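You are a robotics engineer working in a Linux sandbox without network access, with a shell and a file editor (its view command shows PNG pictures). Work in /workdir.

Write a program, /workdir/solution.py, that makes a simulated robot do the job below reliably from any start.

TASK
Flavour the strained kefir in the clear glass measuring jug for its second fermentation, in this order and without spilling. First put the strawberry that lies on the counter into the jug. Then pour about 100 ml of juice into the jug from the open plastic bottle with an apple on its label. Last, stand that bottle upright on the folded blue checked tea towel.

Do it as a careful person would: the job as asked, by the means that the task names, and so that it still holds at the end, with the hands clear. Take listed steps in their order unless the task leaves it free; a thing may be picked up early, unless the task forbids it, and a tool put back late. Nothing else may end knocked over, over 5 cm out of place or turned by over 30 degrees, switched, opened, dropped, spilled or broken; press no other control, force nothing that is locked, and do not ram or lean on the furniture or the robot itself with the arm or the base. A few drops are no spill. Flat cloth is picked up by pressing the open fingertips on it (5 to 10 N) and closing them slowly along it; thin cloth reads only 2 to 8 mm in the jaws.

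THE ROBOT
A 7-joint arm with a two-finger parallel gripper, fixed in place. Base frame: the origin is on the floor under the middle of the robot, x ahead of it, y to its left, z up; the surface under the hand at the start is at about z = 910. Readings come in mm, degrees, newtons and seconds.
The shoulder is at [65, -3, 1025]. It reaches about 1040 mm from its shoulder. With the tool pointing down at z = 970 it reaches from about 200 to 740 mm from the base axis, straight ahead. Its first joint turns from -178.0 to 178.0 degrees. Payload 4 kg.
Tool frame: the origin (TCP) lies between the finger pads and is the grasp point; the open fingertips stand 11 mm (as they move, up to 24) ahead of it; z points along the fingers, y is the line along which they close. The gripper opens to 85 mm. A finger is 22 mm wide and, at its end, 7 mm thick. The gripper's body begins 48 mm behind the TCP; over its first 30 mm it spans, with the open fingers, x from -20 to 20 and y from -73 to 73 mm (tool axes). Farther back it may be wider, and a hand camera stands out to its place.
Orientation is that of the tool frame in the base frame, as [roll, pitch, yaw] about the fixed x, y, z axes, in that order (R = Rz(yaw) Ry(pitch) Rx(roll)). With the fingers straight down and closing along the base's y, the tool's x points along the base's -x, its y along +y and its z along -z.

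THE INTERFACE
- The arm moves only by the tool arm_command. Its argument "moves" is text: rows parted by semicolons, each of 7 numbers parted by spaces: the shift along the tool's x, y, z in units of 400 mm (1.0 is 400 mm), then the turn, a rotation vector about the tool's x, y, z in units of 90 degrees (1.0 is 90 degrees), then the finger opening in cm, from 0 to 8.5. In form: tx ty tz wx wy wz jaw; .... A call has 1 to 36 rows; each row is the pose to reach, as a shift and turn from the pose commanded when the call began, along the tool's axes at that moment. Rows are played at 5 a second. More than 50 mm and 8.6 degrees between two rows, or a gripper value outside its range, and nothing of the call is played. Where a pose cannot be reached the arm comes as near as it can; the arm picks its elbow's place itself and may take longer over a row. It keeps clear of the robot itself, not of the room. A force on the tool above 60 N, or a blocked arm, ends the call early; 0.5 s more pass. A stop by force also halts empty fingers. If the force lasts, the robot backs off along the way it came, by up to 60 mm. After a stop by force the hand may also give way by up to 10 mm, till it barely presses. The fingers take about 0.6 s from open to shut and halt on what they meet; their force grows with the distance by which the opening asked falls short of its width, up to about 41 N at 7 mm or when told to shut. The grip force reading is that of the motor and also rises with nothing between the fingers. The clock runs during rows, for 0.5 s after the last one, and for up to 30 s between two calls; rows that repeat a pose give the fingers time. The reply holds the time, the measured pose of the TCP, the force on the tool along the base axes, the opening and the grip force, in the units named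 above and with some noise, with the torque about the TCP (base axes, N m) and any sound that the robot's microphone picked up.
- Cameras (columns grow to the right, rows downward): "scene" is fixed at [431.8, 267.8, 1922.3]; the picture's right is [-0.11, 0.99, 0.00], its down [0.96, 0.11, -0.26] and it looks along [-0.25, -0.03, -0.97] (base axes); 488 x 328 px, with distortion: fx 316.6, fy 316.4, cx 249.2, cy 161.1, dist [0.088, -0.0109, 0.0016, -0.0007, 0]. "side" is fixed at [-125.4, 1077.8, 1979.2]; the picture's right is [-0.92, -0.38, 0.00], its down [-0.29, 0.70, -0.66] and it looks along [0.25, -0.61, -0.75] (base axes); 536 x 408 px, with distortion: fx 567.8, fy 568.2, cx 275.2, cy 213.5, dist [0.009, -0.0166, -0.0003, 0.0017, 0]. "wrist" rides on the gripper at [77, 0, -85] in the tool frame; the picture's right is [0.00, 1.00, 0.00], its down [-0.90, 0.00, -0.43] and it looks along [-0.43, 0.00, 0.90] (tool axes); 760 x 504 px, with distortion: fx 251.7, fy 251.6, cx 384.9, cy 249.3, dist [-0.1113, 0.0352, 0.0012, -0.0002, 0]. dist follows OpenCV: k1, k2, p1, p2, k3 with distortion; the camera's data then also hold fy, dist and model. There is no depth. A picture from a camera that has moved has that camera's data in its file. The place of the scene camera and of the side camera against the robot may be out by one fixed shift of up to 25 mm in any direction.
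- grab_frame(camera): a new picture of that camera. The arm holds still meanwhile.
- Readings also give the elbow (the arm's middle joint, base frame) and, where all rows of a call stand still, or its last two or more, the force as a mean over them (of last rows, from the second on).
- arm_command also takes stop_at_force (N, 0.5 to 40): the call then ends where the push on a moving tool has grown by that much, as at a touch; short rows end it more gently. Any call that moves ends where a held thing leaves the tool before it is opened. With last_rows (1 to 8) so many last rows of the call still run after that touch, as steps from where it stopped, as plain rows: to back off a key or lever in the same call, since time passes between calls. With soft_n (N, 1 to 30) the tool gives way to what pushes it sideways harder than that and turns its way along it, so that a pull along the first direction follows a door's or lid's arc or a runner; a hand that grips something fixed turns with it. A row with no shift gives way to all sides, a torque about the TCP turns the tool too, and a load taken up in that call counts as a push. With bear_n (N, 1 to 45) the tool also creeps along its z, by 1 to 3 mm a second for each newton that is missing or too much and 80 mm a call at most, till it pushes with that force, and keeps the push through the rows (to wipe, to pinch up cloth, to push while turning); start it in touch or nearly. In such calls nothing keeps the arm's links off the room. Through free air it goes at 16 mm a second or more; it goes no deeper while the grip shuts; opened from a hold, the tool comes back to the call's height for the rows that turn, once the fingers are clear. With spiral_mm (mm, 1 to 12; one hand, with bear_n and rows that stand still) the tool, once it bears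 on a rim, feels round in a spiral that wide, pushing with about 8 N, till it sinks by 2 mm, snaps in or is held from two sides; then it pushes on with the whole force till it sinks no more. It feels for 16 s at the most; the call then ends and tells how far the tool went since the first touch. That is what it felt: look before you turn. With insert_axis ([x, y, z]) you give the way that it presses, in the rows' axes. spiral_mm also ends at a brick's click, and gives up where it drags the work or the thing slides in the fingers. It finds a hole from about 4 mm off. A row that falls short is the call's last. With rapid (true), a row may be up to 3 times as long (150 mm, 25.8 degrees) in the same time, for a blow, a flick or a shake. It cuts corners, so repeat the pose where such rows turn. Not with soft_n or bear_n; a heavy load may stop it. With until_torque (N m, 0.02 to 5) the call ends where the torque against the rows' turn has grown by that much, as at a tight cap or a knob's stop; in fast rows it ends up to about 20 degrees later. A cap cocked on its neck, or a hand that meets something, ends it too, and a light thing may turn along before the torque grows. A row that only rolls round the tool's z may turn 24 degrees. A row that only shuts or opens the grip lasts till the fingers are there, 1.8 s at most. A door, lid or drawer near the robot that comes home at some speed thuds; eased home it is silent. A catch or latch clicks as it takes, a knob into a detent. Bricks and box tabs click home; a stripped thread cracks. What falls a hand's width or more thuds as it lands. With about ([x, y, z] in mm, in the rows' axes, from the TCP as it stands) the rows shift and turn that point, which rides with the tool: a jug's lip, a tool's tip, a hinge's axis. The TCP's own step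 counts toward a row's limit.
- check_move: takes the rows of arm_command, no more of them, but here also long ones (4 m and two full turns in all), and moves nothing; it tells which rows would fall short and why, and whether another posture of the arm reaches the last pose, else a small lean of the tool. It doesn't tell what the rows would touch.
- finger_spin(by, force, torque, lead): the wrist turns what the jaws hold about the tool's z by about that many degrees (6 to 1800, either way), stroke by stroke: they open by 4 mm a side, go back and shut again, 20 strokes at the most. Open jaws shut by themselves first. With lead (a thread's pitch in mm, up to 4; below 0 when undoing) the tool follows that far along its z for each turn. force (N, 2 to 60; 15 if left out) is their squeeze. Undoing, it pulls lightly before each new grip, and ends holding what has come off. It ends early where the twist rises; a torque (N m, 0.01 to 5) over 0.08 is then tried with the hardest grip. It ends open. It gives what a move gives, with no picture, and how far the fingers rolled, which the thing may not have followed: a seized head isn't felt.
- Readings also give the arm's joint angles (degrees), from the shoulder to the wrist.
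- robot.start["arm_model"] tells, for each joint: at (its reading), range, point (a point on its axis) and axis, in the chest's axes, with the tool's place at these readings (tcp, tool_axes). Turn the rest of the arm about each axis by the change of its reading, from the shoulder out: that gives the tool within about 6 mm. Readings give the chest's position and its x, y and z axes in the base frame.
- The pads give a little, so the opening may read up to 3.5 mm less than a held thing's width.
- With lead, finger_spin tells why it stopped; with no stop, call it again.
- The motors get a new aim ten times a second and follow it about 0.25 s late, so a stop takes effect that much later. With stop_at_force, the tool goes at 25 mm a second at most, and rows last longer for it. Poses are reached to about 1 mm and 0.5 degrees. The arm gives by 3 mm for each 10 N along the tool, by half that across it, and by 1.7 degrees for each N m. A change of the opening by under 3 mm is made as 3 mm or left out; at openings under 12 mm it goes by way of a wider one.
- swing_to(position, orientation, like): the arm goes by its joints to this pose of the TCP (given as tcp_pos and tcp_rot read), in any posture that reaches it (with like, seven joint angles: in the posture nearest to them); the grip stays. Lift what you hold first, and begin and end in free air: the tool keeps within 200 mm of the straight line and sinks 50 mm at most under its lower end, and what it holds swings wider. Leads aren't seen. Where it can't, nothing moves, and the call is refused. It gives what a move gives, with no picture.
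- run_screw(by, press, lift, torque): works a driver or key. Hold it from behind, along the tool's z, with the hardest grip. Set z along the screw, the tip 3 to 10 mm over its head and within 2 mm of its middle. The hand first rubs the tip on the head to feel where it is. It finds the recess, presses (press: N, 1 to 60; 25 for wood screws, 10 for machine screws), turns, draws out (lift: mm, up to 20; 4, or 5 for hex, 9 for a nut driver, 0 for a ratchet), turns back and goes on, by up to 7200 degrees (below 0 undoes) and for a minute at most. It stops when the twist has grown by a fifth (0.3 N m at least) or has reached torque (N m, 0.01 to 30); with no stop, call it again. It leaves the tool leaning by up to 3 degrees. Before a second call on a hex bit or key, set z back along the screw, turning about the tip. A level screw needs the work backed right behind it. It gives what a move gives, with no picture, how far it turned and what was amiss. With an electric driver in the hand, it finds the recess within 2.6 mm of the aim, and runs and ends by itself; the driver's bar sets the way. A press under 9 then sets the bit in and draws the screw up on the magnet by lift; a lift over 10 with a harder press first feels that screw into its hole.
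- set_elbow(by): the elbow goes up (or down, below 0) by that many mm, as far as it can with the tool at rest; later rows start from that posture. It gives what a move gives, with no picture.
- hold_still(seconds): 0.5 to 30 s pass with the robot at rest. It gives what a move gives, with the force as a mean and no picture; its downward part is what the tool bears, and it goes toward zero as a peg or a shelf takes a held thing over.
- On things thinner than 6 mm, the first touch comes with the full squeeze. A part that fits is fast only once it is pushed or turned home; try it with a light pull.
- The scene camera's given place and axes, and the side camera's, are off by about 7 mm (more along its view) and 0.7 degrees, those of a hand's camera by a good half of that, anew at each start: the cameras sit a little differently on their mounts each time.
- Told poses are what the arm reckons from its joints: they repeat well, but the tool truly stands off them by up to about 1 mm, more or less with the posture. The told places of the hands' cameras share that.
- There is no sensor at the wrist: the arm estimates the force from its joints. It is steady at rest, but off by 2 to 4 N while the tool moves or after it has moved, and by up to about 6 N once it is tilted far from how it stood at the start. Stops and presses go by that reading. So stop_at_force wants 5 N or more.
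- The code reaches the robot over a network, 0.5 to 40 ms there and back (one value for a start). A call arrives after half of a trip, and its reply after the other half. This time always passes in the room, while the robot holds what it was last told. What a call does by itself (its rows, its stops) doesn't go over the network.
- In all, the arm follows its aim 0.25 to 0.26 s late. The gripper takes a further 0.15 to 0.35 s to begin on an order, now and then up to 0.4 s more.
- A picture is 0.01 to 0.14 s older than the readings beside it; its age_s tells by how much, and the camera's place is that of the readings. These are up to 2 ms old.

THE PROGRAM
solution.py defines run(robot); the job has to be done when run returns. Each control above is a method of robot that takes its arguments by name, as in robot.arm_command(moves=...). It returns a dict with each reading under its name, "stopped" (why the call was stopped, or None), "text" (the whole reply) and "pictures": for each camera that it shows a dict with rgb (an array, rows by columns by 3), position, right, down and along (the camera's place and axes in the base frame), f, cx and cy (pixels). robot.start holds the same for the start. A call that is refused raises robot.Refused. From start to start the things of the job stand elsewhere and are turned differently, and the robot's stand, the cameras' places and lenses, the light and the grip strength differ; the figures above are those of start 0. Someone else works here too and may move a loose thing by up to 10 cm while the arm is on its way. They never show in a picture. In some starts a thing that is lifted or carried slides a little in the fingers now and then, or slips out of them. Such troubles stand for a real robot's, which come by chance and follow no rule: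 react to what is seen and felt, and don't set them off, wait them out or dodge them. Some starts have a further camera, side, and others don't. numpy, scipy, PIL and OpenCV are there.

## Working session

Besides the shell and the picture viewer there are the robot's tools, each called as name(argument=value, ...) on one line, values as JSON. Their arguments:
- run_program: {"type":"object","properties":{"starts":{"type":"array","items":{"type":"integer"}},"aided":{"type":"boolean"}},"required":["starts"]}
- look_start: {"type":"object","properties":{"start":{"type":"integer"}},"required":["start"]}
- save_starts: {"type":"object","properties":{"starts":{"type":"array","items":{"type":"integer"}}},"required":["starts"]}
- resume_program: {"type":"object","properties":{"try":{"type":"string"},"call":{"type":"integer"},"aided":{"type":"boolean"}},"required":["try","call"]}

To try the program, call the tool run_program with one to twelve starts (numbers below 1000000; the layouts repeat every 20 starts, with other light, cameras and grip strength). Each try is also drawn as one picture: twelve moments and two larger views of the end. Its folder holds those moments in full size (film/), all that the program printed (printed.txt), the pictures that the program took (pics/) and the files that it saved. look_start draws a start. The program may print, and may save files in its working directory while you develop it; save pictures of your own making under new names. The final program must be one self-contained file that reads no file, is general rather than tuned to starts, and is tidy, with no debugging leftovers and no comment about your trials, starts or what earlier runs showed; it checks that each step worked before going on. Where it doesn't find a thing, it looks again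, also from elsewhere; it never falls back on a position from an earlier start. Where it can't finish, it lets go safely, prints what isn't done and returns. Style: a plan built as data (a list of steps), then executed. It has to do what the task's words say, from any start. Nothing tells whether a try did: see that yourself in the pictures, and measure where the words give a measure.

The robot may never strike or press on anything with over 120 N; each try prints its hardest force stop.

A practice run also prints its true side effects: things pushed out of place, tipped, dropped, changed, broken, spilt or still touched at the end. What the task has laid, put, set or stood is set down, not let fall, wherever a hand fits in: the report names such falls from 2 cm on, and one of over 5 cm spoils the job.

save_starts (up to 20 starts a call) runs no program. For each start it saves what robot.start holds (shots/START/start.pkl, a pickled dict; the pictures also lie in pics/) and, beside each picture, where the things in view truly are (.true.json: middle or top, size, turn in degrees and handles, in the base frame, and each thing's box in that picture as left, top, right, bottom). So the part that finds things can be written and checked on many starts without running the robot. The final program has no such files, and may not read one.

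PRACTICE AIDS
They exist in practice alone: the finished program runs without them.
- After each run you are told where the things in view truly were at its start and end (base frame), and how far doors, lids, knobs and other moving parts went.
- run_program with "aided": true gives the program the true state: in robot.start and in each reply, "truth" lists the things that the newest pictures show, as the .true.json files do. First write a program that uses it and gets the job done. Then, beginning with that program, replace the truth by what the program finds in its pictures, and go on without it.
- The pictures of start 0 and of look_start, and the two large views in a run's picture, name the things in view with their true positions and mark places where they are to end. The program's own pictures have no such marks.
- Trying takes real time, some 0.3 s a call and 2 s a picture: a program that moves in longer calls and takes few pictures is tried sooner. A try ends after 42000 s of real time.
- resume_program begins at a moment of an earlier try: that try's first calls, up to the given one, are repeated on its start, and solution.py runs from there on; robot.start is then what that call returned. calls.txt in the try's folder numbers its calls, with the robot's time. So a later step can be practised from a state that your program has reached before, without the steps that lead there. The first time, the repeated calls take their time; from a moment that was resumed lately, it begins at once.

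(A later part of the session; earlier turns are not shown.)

View /workdir/tmp/a.png

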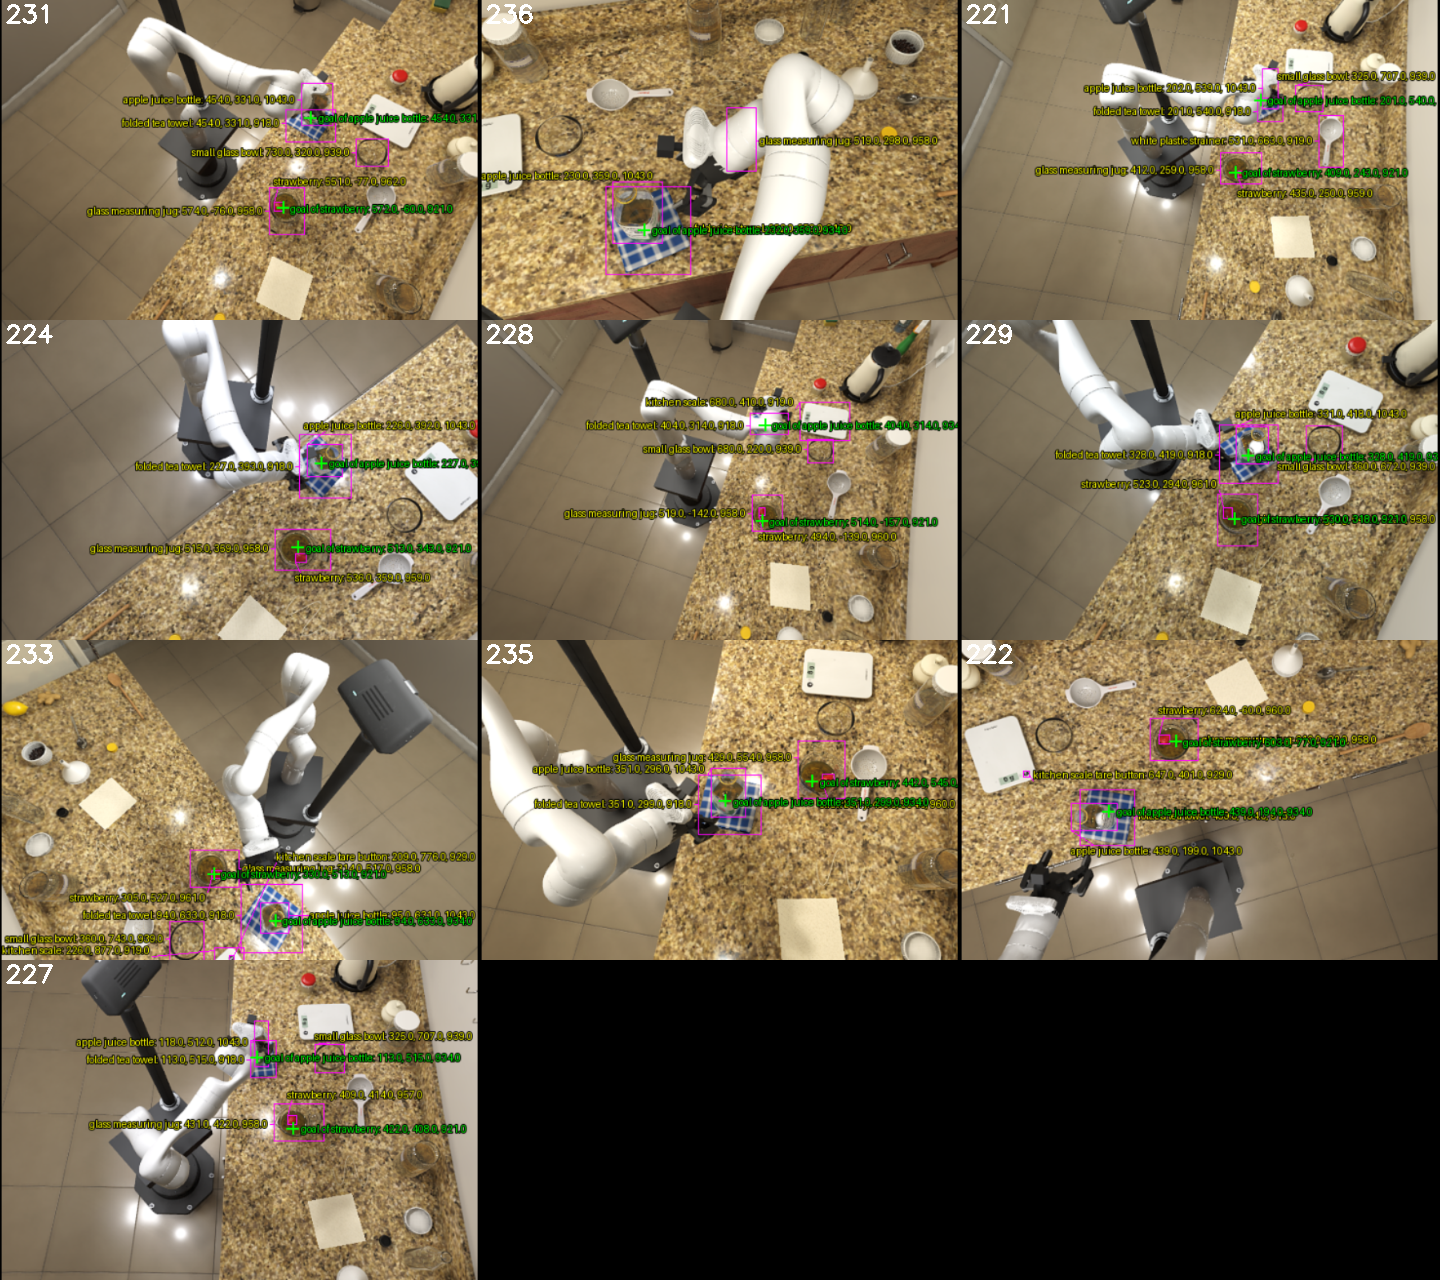

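```bash
cd /workdir; md5sum solution.py final_v2.py; wc -l solution.py; ls; ls tmp | head -100
```

```text
1f973e210f00d726f232ce2cf577ced3  solution.py
1f973e210f00d726f232ce2cf577ced3  final_v2.py
1490 solution.py
__pycache__
base.py
bot.py
brief.sh
build.sh
cam.py
dev
devlib.py
ed.py
exp1.py
exp2.py
exp3.py
exp4.py
exp5.py
fake.py
final_v1.py
final_v2.py
lab.py
mm.py
mont.py
pics
reach.py
runs
shots
solution.py
src
src_bak1
src_bak2
src_bak3
src_bak4
start0
t_kin.py
t_survey.py
tmp
a.png
b.png
b1.py
b2.py
d1.py
f.out
g1.py
g2.py
g3.py
geo.py
h1.py
h10.py
h2.py
h3.py
h5.py
h6.py
h7.py
h8.py
h9.py
hold.pkl
hold_old.py
j1.out
j1.py
j1a.out
j1b.out
j2.py
j3.py
j_a.txt
j_b.txt
m1.py
m_scene0.png
m_scene1.png
m_side0.png
m_side1.png
m_wrist0.png
m_wrist1.png
mv.py
o1.txt
o2.txt
p1.py
pd.py
pe.py
pf.py
pv.py
pz.py
r1.py
r2.py
rows.pkl
rp.py
rq.py
rs.py
rt.py
ru.py
rv.py
t1.py
t10.py
t11.py
t12.py
t13.out
t13.py
t2.py
t3.py
t4.py
t5.py
t6.py
t7.py
t8.py
t9.py
u1.py
u2.py
u3.py
u4.py
u5.py
u6.py
u7.py
u8.py
u9.py
v.py
y1.py
y2.py
```

```bash
cd /workdir; cat solution.py | sed -n 1,420p
```

```text
"""Flavour the kefir: strawberry into the jug, 100 ml of juice after it, bottle onto the tea towel.

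Lengths are in mm, angles in degrees, forces in N and volumes in ml. Places are in the base frame.
"""
import contextlib
import copy
import itertools
from collections import Counter, namedtuple

import cv2
import numpy as np
from scipy.optimize import least_squares
from scipy.spatial.transform import Rotation

UP = np.array([0.0, 0.0, 1.0])
NOMINAL_COUNTER = 910.0
JUICE_WANTED, JUICE_SLACK = 100.0, 15.0
ML_PER_NEWTON = 1000 / 9.81 / 1.04
JUG_ML_PER_MM = 6.9
WEIR = 0.42  # ml a second, over the square of the mm that the juice stands above the lip

BERRY_MIDDLE = 15.0
JUG_HEIGHT, JUG_RADIUS = 96.0, 62.0
KEFIR_HEIGHT, KEFIR_RADIUS = 45.0, 45.7
BOTTLE_HEIGHT, BOTTLE_HALF, MOUTH_RADIUS, WALL = 233.0, 36.5, 17.0, 0.8
LABEL_BOTTOM, LABEL_TOP = 33.5, 133.5
RING_HEIGHT, RING_RADIUS = 217.0, 20.0
TOWEL_HEIGHT, TOWEL_SIDE = 17.0, 154.0

# Outlines for keeping clear: upright cylinders, each as (radius, height).
JUG_OUTLINE = ((92.0, JUG_HEIGHT), (112.0, 85.0))
BOTTLE_OUTLINE = ((45.0, 160.0), (34.0, 190.0), (23.0, BOTTLE_HEIGHT))
MAST = (-59.0, 174.0, 62.0, 1600.0)  # x, y, radius and top, with the clearance that the robot keeps

GRIP_HEIGHT, CARRY_HEIGHT, SAFE_TILT = 88.0, 135.0, 45.0
OPEN, BERRY_OPENING, BERRY_GRIP, BOTTLE_GRIP = 85.0, 56.0, 28.3, 60.0


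class Setback(Exception):
    """A step did not work, and may be tried again."""


class NoWay(Setback):
    """None of the moves that were considered can be made from here."""


# ---------------------------------------------------------------- geometry

def unit(v):
    v = np.asarray(v, float)
    return v / np.linalg.norm(v, axis=-1, keepdims=True)


def heading(angle):
    return np.array([np.cos(np.radians(angle)), np.sin(np.radians(angle)), 0.0])


def bearing(v):
    return float(np.degrees(np.arctan2(v[1], v[0])))


def wrap(angle):
    return (angle + 180.0) % 360.0 - 180.0


def shortfall(value, wanted):
    return np.maximum(0.0, wanted - value)


def apart(a, b):
    """The level distance between two places."""
    return float(np.hypot(a[0] - b[0], a[1] - b[1]))


def pose(position=(0, 0, 0), rotation=None):
    matrix = np.eye(4)
    matrix[:3, 3] = position
    if rotation is not None:
        matrix[:3, :3] = rotation
    return matrix


def turn(axis, angle):
    """A pose that turns about the x, y or z axis."""
    return pose(rotation=cv2.Rodrigues(np.eye(3)["xyz".index(axis)] * np.radians(angle))[0])


def shifted(start, by):
    return pose(by) @ start


def carry(frame, points):
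    return np.asarray(points, float) @ frame[:3, :3].T + frame[:3, 3]


def aimed(position, azimuth, dip):
    """The tool pointing along an azimuth and dipped below the horizon, its camera on the upper side."""
    level = pose(rotation=[[0, 0, 1], [0, -1, 0], [1, 0, 0]])
    return pose(position) @ turn("z", azimuth) @ turn("y", dip) @ level


def between(start, end, step=40.0, angle=7.0):
    """Poses along the straight way from one pose to another, without the first."""
    spin = cv2.Rodrigues(start[:3, :3].T @ end[:3, :3])[0].ravel()
    way = end[:3, 3] - start[:3, 3]
    count = int(max(1, np.ceil(np.linalg.norm(way) / step), np.ceil(np.degrees(np.linalg.norm(spin)) / angle)))
    return [pose(start[:3, 3] + way * share, start[:3, :3] @ cv2.Rodrigues(spin * share)[0])
            for share in np.arange(1, count + 1) / count]


def through(start, waypoints, step=40.0, angle=7.0):
    ends = [start, *waypoints]
    return [p for a, b in zip(ends, ends[1:]) for p in between(a, b, step, angle)]


def circle(radius, count=48):
    return radius * np.array([heading(a) for a in np.arange(count) * 360 / count])


def hand_balls(jaw):
    """The hand as balls (x, y, z, radius) in the tool frame."""
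    tip = np.interp(jaw, [0, 35, 68, 85], [24, 20, 15, 11])
    knuckle = np.interp(jaw, [0, 35, 85], [35, 50, 73])
    balls = [(0, 0, -70, 24), (-42, 0, -104, 24), (80, 0, -103, 22)]
    balls += [(0, 0, z, 41) for z in range(-130, -290, -30)]
    for s in (-1, 1):
        balls += [(x, s * (jaw / 2 + 5), z, 8) for x in (-5, 5) for z in np.linspace(tip - 8, -24, 4)]
        balls += [(x, s * (knuckle - 10), tip - 52, 13) for x in (-8, 8)]
        balls += [(x, s * 55, z, 14) for x in (-8, 8) for z in (tip - 75, tip - 97)]
        balls += [(0, s * (jaw / 4 + 12), -48, 20), (0, s * 26, -82, 22), (58, s * 26, -156, 26)]
    return np.array(balls, float)


def bottle_shape(height):
    """The bottle's section is a superellipse: half its width at a height, and its exponent."""
    return (np.interp(height, [143, 155, 170, 207], [BOTTLE_HALF, 35, 30, 16]),
            np.interp(height, [143, 200], [3.35, 2]))


def bottle_wall(height, ways):
    """Points of the bottle's wall at a height, in level directions. Its frame has the origin under its middle."""
    half, power = bottle_shape(height)
    return half * ways / (np.abs(ways) ** power).sum(axis=-1, keepdims=True) ** (1 / power) + height * UP


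def bottle_balls():
    """The bottle's skin as small balls in its own frame."""
    points = np.vstack([bottle_wall(z, circle(1, 16)) for z in np.linspace(0, BOTTLE_HEIGHT, 20)])
    return np.column_stack([points, np.full(len(points), 3.0)])


def bottle_core(top):
    """The bottle up to a height as a row of large balls in its own frame."""
    return np.array([(0, 0, z, bottle_shape(z)[0] + 5) for z in np.arange(30, top, 20)])


def moved_balls(frame, balls):
    balls = np.asarray(balls, float)
    return np.column_stack([carry(frame, balls[:, :3]), balls[:, 3]])


def lowest(frame, balls):
    """The height of the lowest point of balls that ride in a frame."""
    return float((carry(frame, balls[:, :3])[:, 2] - balls[:, 3]).min())


def gap_to(balls, cylinders):
    """The least gap between balls and upright cylinders (x, y, radius, top)."""
    least = np.inf
    for x, y, radius, top in cylinders:
        out, over = np.hypot(balls[:, 0] - x, balls[:, 1] - y) - radius, balls[:, 2] - top
        gap = np.hypot(np.maximum(out, 0), np.maximum(over, 0)) + np.minimum(np.maximum(out, over), 0)
        least = min(least, (gap - balls[:, 3]).min())
    return least


# ---------------------------------------------------------------- the arm

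# Ways to lift the hand on a journey: how far the shoulder leans back, and how far the elbow opens.
LIFTS = ((0, 0), (12, 0), (25, 0), (40, 0), (0, 15), (0, 30), (0, 50), (-10, 30), (-10, 60))


class Kinematics:
    """The arm's joints, from the model that the robot gives at the start."""

    def __init__(self, start):
        model = start["arm_model"]
        chest = pose(start["chest position"], np.transpose(start["chest axes"]))
        self.rest = np.array(model["at"], float)
        self.low, self.high = np.array(model["range"], float).T
        self.points = carry(chest, model["point"])
        self.axes = unit(np.array(model["axis"]) @ chest[:3, :3].T)
        self.tool = chest @ pose(model["tcp"], Rotation.from_matrix(np.transpose(model["tool_axes"])).as_matrix())
        self.base = self.points[0] * [1, 1, 0]

    def forward(self, joints):
        """The tool's pose, and each joint's place and axis."""
        rotation, shift, points, axes = np.eye(3), np.zeros(3), [], []
        for point, axis, angle in zip(self.points, self.axes, np.radians(joints - self.rest)):
            points.append(rotation @ point + shift)
            axes.append(rotation @ axis)
            rotation = rotation @ cv2.Rodrigues(axis * angle)[0]
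            shift = points[-1] - rotation @ point
        return pose(shift, rotation) @ self.tool, np.array(points), np.array(axes)

    def inverse(self, goal, joints):
        """Joint angles near the given ones that reach a pose, whatever their limits, or None."""
        joints, ease = np.array(joints, float), np.array([1, 1, 0.3, 1, 1, 1, 1])
        for _ in range(30):
            tool, points, axes = self.forward(joints)
            spin = cv2.Rodrigues(goal[:3, :3] @ tool[:3, :3].T)[0].ravel()
            error = np.concatenate([goal[:3, 3] - tool[:3, 3], 300 * spin])
            size = np.linalg.norm(error)
            if size < 0.5:
                return joints
            jacobian = np.vstack([np.cross(axes, tool[:3, 3] - points).T, 300 * axes.T]) * ease
            change = jacobian.T @ np.linalg.solve(jacobian @ jacobian.T + 100 * np.eye(6), error * min(1, 200 / size))
            joints += np.degrees(change * ease)
        return None

    def margin(self, joints):
        """How far the joints stay from their limits, and the elbow from being straight."""
        joints = np.atleast_2d(joints)
        return float(min((joints - self.low).min(), (self.high - joints).min(), (joints[:, 3].min() - 12) / 2))

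    def posture(self, goal, wrist_up=False):
        """Joint angles for a pose with the elbow up and the wrist bent down or up, or None."""
        wrist = goal[:3, 3] - 310 * goal[:3, 2] - self.base
        seed = np.array([bearing(wrist), 25, 0, 100 if wrist_up else 75, 0, 0, 0], float)
        forearm = self.forward(seed)[0]
        first, bend, last = Rotation.from_matrix(forearm[:3, :3].T @ goal[:3, :3]).as_euler("ZYZ", degrees=True)
        seed[4:] = (180 - first, bend, 180 - last)
        joints = self.inverse(goal, seed)
        if joints is None:
            return None
        if (joints[5] < 0) != wrist_up:
            joints[4:] = (joints[4] + 180, -joints[5], joints[6] + 180)
        return self.inverse(goal, wrap(joints))

    def follow(self, poses, joints):
        """The joint angles along a row of poses, or None where one is out of reach."""
        track = []
        for goal in poses:
            joints = self.inverse(goal, joints)
            if joints is None or self.margin(joints) < 0:
                return None
            track.append(joints)
        return np.array(track)

    def balls(self, joints, in_hand):
        """The arm from the elbow on, with the balls that ride on the tool."""
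        tool, points, _ = self.forward(joints)
        forearm = np.linspace(points[3], points[5], 7)
        return np.vstack([np.column_stack([forearm, np.full(7, 54.0)]), moved_balls(tool, in_hand)])


class Arm:
    """Moves the robot and keeps its newest readings."""

    def __init__(self, robot):
        self.robot = robot
        self.model = Kinematics(robot.start)
        self.reading = robot.start
        self.aim = self.measured()
        self.jaw = OPEN

    def measured(self):
        rotation = Rotation.from_euler("xyz", self.reading["tcp_rot"], degrees=True)
        return pose(self.reading["tcp_pos"], rotation.as_matrix())

    @property
    def joints(self):
        return np.array(self.reading["joint angles"], float)

    def rows(self, poses, jaws):
        lines = []
        for goal, jaw in zip(poses, jaws):
            step = np.linalg.inv(self.aim) @ goal
            spin = Rotation.from_matrix(step[:3, :3]).as_rotvec(degrees=True)
            lines.append(" ".join(f"{v:.5f}" for v in (*step[:3, 3] / 400, *spin / 90, jaw / 10)))
        return "; ".join(lines)

    def play(self, poses, **options):
        """Goes through the poses. Returns whether the last one was reached."""
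        for first in range(0, len(poses), 36):
            part = poses[first:first + 36]
            self.reading = self.robot.arm_command(moves=self.rows(part, [self.jaw] * len(part)), **options)
            if self.reading["stopped"] or "out of reach" in self.reading["text"]:
                self.aim = self.measured()
                return False
            self.aim = part[-1]
        return True

    def move(self, *waypoints, step=40.0, angle=7.0, **options):
        """Goes straight from waypoint to waypoint. Returns whether the last one was reached."""
        return self.play(through(self.aim, waypoints, step, angle), **options)

    def must_move(self, *waypoints, **options):
        if not self.move(*waypoints, **options):
            raise Setback(f"the arm did not get through ({self.reading['stopped'] or 'out of reach'})")

    def set_jaw(self, *openings):
        self.reading = self.robot.arm_command(moves=self.rows([self.aim] * len(openings), openings))
        self.jaw = openings[-1]

    def wait(self, seconds):
        self.reading = self.robot.hold_still(seconds=seconds)

    def swing(self, joints):
        """Goes to the joint angles in stretches so short that the way is the straight one in joint space.

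        Returns False where the robot finds no way. It backs off from anything that it meets.
        """
        stops = np.linspace(self.joints, joints, 1 + int(np.ceil(np.abs(joints - self.joints).max() / 50)))
        for before, like in zip(stops, stops[1:]):
            goal = self.model.forward(like)[0]
            angles = Rotation.from_matrix(goal[:3, :3]).as_euler("xyz", degrees=True)
            try:
                self.reading = self.robot.swing_to(position=goal[:3, 3].tolist(), orientation=angles.tolist(),
                                                   like=like.tolist())
            except self.robot.Refused:
                poses = through(self.aim, [self.model.forward(q)[0] for q in np.linspace(before, like, 13)[1:]])
                if before[5] * like[5] < 100 or not self.reaches(poses):
                    return False
                self.must_move(*poses)
            force = np.array(self.reading["wrist_force"])
            if self.reading["stopped"] or np.linalg.norm(force) > 15:
                self.aim = self.measured()
                self.move(shifted(self.aim, 40 * unit(force + 3 * UP) + 30 * UP), step=10)
                raise Setback("the hand has met something on its way")
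            self.aim = goal
        return True

    def reaches(self, poses):
        rows = self.rows(poses[:36], [self.jaw] * 36)
        return len(poses) <= 36 and "fall short" not in self.robot.check_move(moves=rows)["text"]

    def gap(self, track, in_hand, cylinders):
        """The least gap to the cylinders along a row of joint angles."""
        return min(gap_to(self.model.balls(joints, in_hand), cylinders) for joints in track)

    def routes(self, goal, cylinders):
        """Ways in joint space to the goal that keep clear: direct, or with the hand lifted by shoulder and elbow."""
        start, in_hand = np.clip(self.joints, self.model.low + 1, self.model.high - 1), hand_balls(self.jaw)
        at_ends = self.gap([start, goal], in_hand, cylinders) - 6
        lifts = [np.array([0, -shoulder, 0, -elbow, 0, 0, 0]) for shoulder, elbow in LIFTS]
        for wanted in (35, 15) if at_ends > -6 else ():
            for first, last in sorted(itertools.product(lifts, repeat=2), key=lambda pair: np.abs(pair).sum()):
                stops = [start, start + first, goal + last, goal]
                track = (joints for a, b in zip(stops, stops[1:])
                         for joints in np.linspace(a, b, 2 + int(np.abs(a - b).max() / 3)))
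                gaps = (self.gap([joints], in_hand, cylinders) for joints in track)
                if self.model.margin(stops[1:3]) > 0 and all(gap >= min(wanted, at_ends) for gap in gaps):
                    yield [b for a, b in zip(stops, stops[1:]) if np.abs(a - b).max() > 0.2]

    def travel(self, goal, *obstacles):
        """Takes the hand to the goal's joint angles, clear of the first set of obstacles that leaves a way."""
        for _ in range(3):
            before = self.joints
            for route in (route for cylinders in obstacles for route in self.routes(goal, cylinders)):
                if all(self.swing(joints) for joints in route):
                    return
                if np.abs(self.joints - before).max() > 1:
                    break
        raise NoWay("no free way for the arm")


# ---------------------------------------------------------------- pictures

class Rig:
    """What the survey tells of the set-up: the camera's seat on the hand, the counter's height and its hue."""

    def __init__(self):
        self.mount, self.counter, self.hue = np.eye(4), NOMINAL_COUNTER, np.zeros(2)


class View:
    """One picture of the hand's camera. Balls (in the base frame) mark what hides part of it."""

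    def __init__(self, picture, rig, balls):
        self.rig = rig
        axes = Rotation.from_matrix(np.transpose([picture["right"], picture["down"], picture["along"]]))
        self.told = pose(picture["position"], axes.as_matrix())
        self.lens = np.array([[picture["f"], 0, picture["cx"]], [0, picture.get("fy", picture["f"]), picture["cy"]],
                              [0, 0, 1.0]])
        self.distortion = np.array(picture.get("dist", np.zeros(5)), float)
        logs = np.log(cv2.GaussianBlur(np.asarray(picture["rgb"], np.float32), (0, 0), 0.6) + 6)
        self.light, self.ratios = logs.mean(axis=2), logs[..., :2] - logs[..., 1:]
        self.free = self.clear_of(balls)

    @property
    def frame(self):
        return self.told @ self.rig.mount

    @property
    def place(self):
        return self.frame[:3, 3]

    @property
    def red(self):
        """Red over green, as against the counter."""
        return self.ratios[..., 0] - float(self.rig.hue[0])

    @property
    def yellow(self):
        """Green over blue, as against the counter."""
        return self.ratios[..., 1] - float(self.rig.hue[1])

    @property
    def warm(self):
        """Red over blue, as against the counter."""
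        return self.red + self.yellow

    def clear_of(self, balls):
        """Which pixels look past the balls."""
        height, width = self.light.shape
        pixels = np.stack(np.meshgrid(np.arange(2, width, 4), np.arange(2, height, 4)), -1)
        offsets = balls[:, :3] - self.place
        sine = (balls[:, 3] + 3) / np.linalg.norm(offsets, axis=1)
        ahead = (sine < 1) & (offsets @ self.frame[:3, 2] > 20)
```

```bash
cd /workdir; cat tmp/rp.py; echo ------; cat tmp/rv.py; ls runs | tail -15; ls runs/039* | head -40
```

```text
"""replay of a plain run's pictures: tool pose from the camera's data"""
import sys; sys.path.insert(0,"/workdir")
from lab import *
class Plain:
    def __init__(s,d):
        s.d='/workdir/runs/'+d; s.files=sorted(glob.glob(s.d+'/pics/*wrist.png')); s.rig=Rig()
        s.no=[int(os.path.basename(f)[:3]) for f in s.files]
        p=picture(s.files[0]); s.cam=None
        f=s.d+'/rig.pkl'
        s.cam=CAMERA
        if os.path.exists(f): s.rig.__dict__.update(pickle.load(open(f,'rb')))
        else: calibrate(s.rig,[s.view(n,85) for n in s.no[:5]]); pickle.dump(s.rig.__dict__,open(f,'wb'))
    def view(s,n,jaw=60):
        p=picture(s.files[s.no.index(n)])
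        told=pose(p['position'],Rotation.from_matrix(np.transpose([p['right'],p['down'],p['along']])).as_matrix())
        tool=told@np.linalg.inv(s.cam); v=View(p,s.rig,moved_balls(tool,hand_balls(jaw))); v.tool=tool; v.rgb=p['rgb']; return v
def hold_at(v,place):
    tool=v.tool; az=bearing(tool[:3,2]); across=heading(az+90); place=np.array([*place,910.])
    return Hold(tool,pose(place-across*(across@(place-tool[:3,3])))@turn('z',az))
def tell(h,v,n):
    b=v.tool@h.pose; j=juice_edge(v,b)
    s=(n,'tcp',v.tool[:3,3],'ring',ring_height(v,b),'near',near_label_edge(v,b),'juice',j,'far',j and far_label_edge(v,b,j))
    h.follow(v,v.tool); print(*s,'-> grip at %.0f'%np.linalg.inv(h.pose)[2,3],'level',h.level,h.content)
if __name__=='__main__':
    r=Plain('035_start216'); h=hold_at(r.view(64),(561,125))
    for n in (64,68,71,74,77,81,83): tell(h,r.view(n),n)
    ims=[r.view(n).rgb[:,130:630,::-1] for n in (64,68,71,81,83,133)]
    cv2.imwrite('/workdir/tmp/a.png',np.vstack([np.hstack(ims[:3]),np.hstack(ims[3:])]))
------
import sys,re; sys.path.insert(0,'/workdir/tmp')
from rp import *
B={231:(506,-325),236:(561,125),221:(604,-56),224:(610,106),228:(448,-430),229:(646,189),233:(575,185),235:(540,92),222:(513,-448),227:(590,1)}
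Z={231:962,236:961,221:959,224:959,228:960,229:961,233:961,235:960,222:960,227:957}
tiles=[]
for k,p in B.items():
    r=Plain('039_start%d'%k); h=hold_at(r.view(r.no[16]),p); cs=[]; gs=[]
    for i,n in enumerate(r.no[16:-1]):
        v=r.view(n)
        if i==3: h.level=h.content=None
        h.follow(v,v.tool); cs.append(h.content and round(h.content)); gs.append(round(np.linalg.inv(h.pose)[2,3]))
    be=[c for c in cs[:2] if c]; af=[c for c in cs[3:] if c]
    print(k,len(r.no),'content',cs,'fall',be and af and round(np.mean(be)-np.median(af)),'berry rise ml',round((Z[k]-946)*6.9),'grip heights',gs)
    f=cv2.imread(r.d+'/film.png')[600:,:640]; f=cv2.resize(f[:,20:620],(480,320)); cv2.putText(f,str(k),(5,22),0,.8,(255,255,255),2); tiles.append(f)
tiles+=[np.zeros_like(tiles[0])]*2
cv2.imwrite('/workdir/tmp/a.png',np.vstack([np.hstack(tiles[i:i+3]) for i in range(0,12,3)]))
035_start217
035_start218
035_start219
037_start211
037_start216
039_start221
039_start222
039_start224
039_start227
039_start228
039_start229
039_start231
039_start233
039_start235
039_start236
runs/039_start221:
calls.txt
film
film.png
pics
printed.txt
rig.pkl
solution.py

runs/039_start222:
calls.txt
film
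film.png
pics
printed.txt
rig.pkl
solution.py

runs/039_start224:
calls.txt
film
film.png
pics
printed.txt
rig.pkl
solution.py

runs/039_start227:
calls.txt
film
film.png
pics
printed.txt
rig.pkl
solution.py

runs/039_start228:
calls.txt
film
film.png
```

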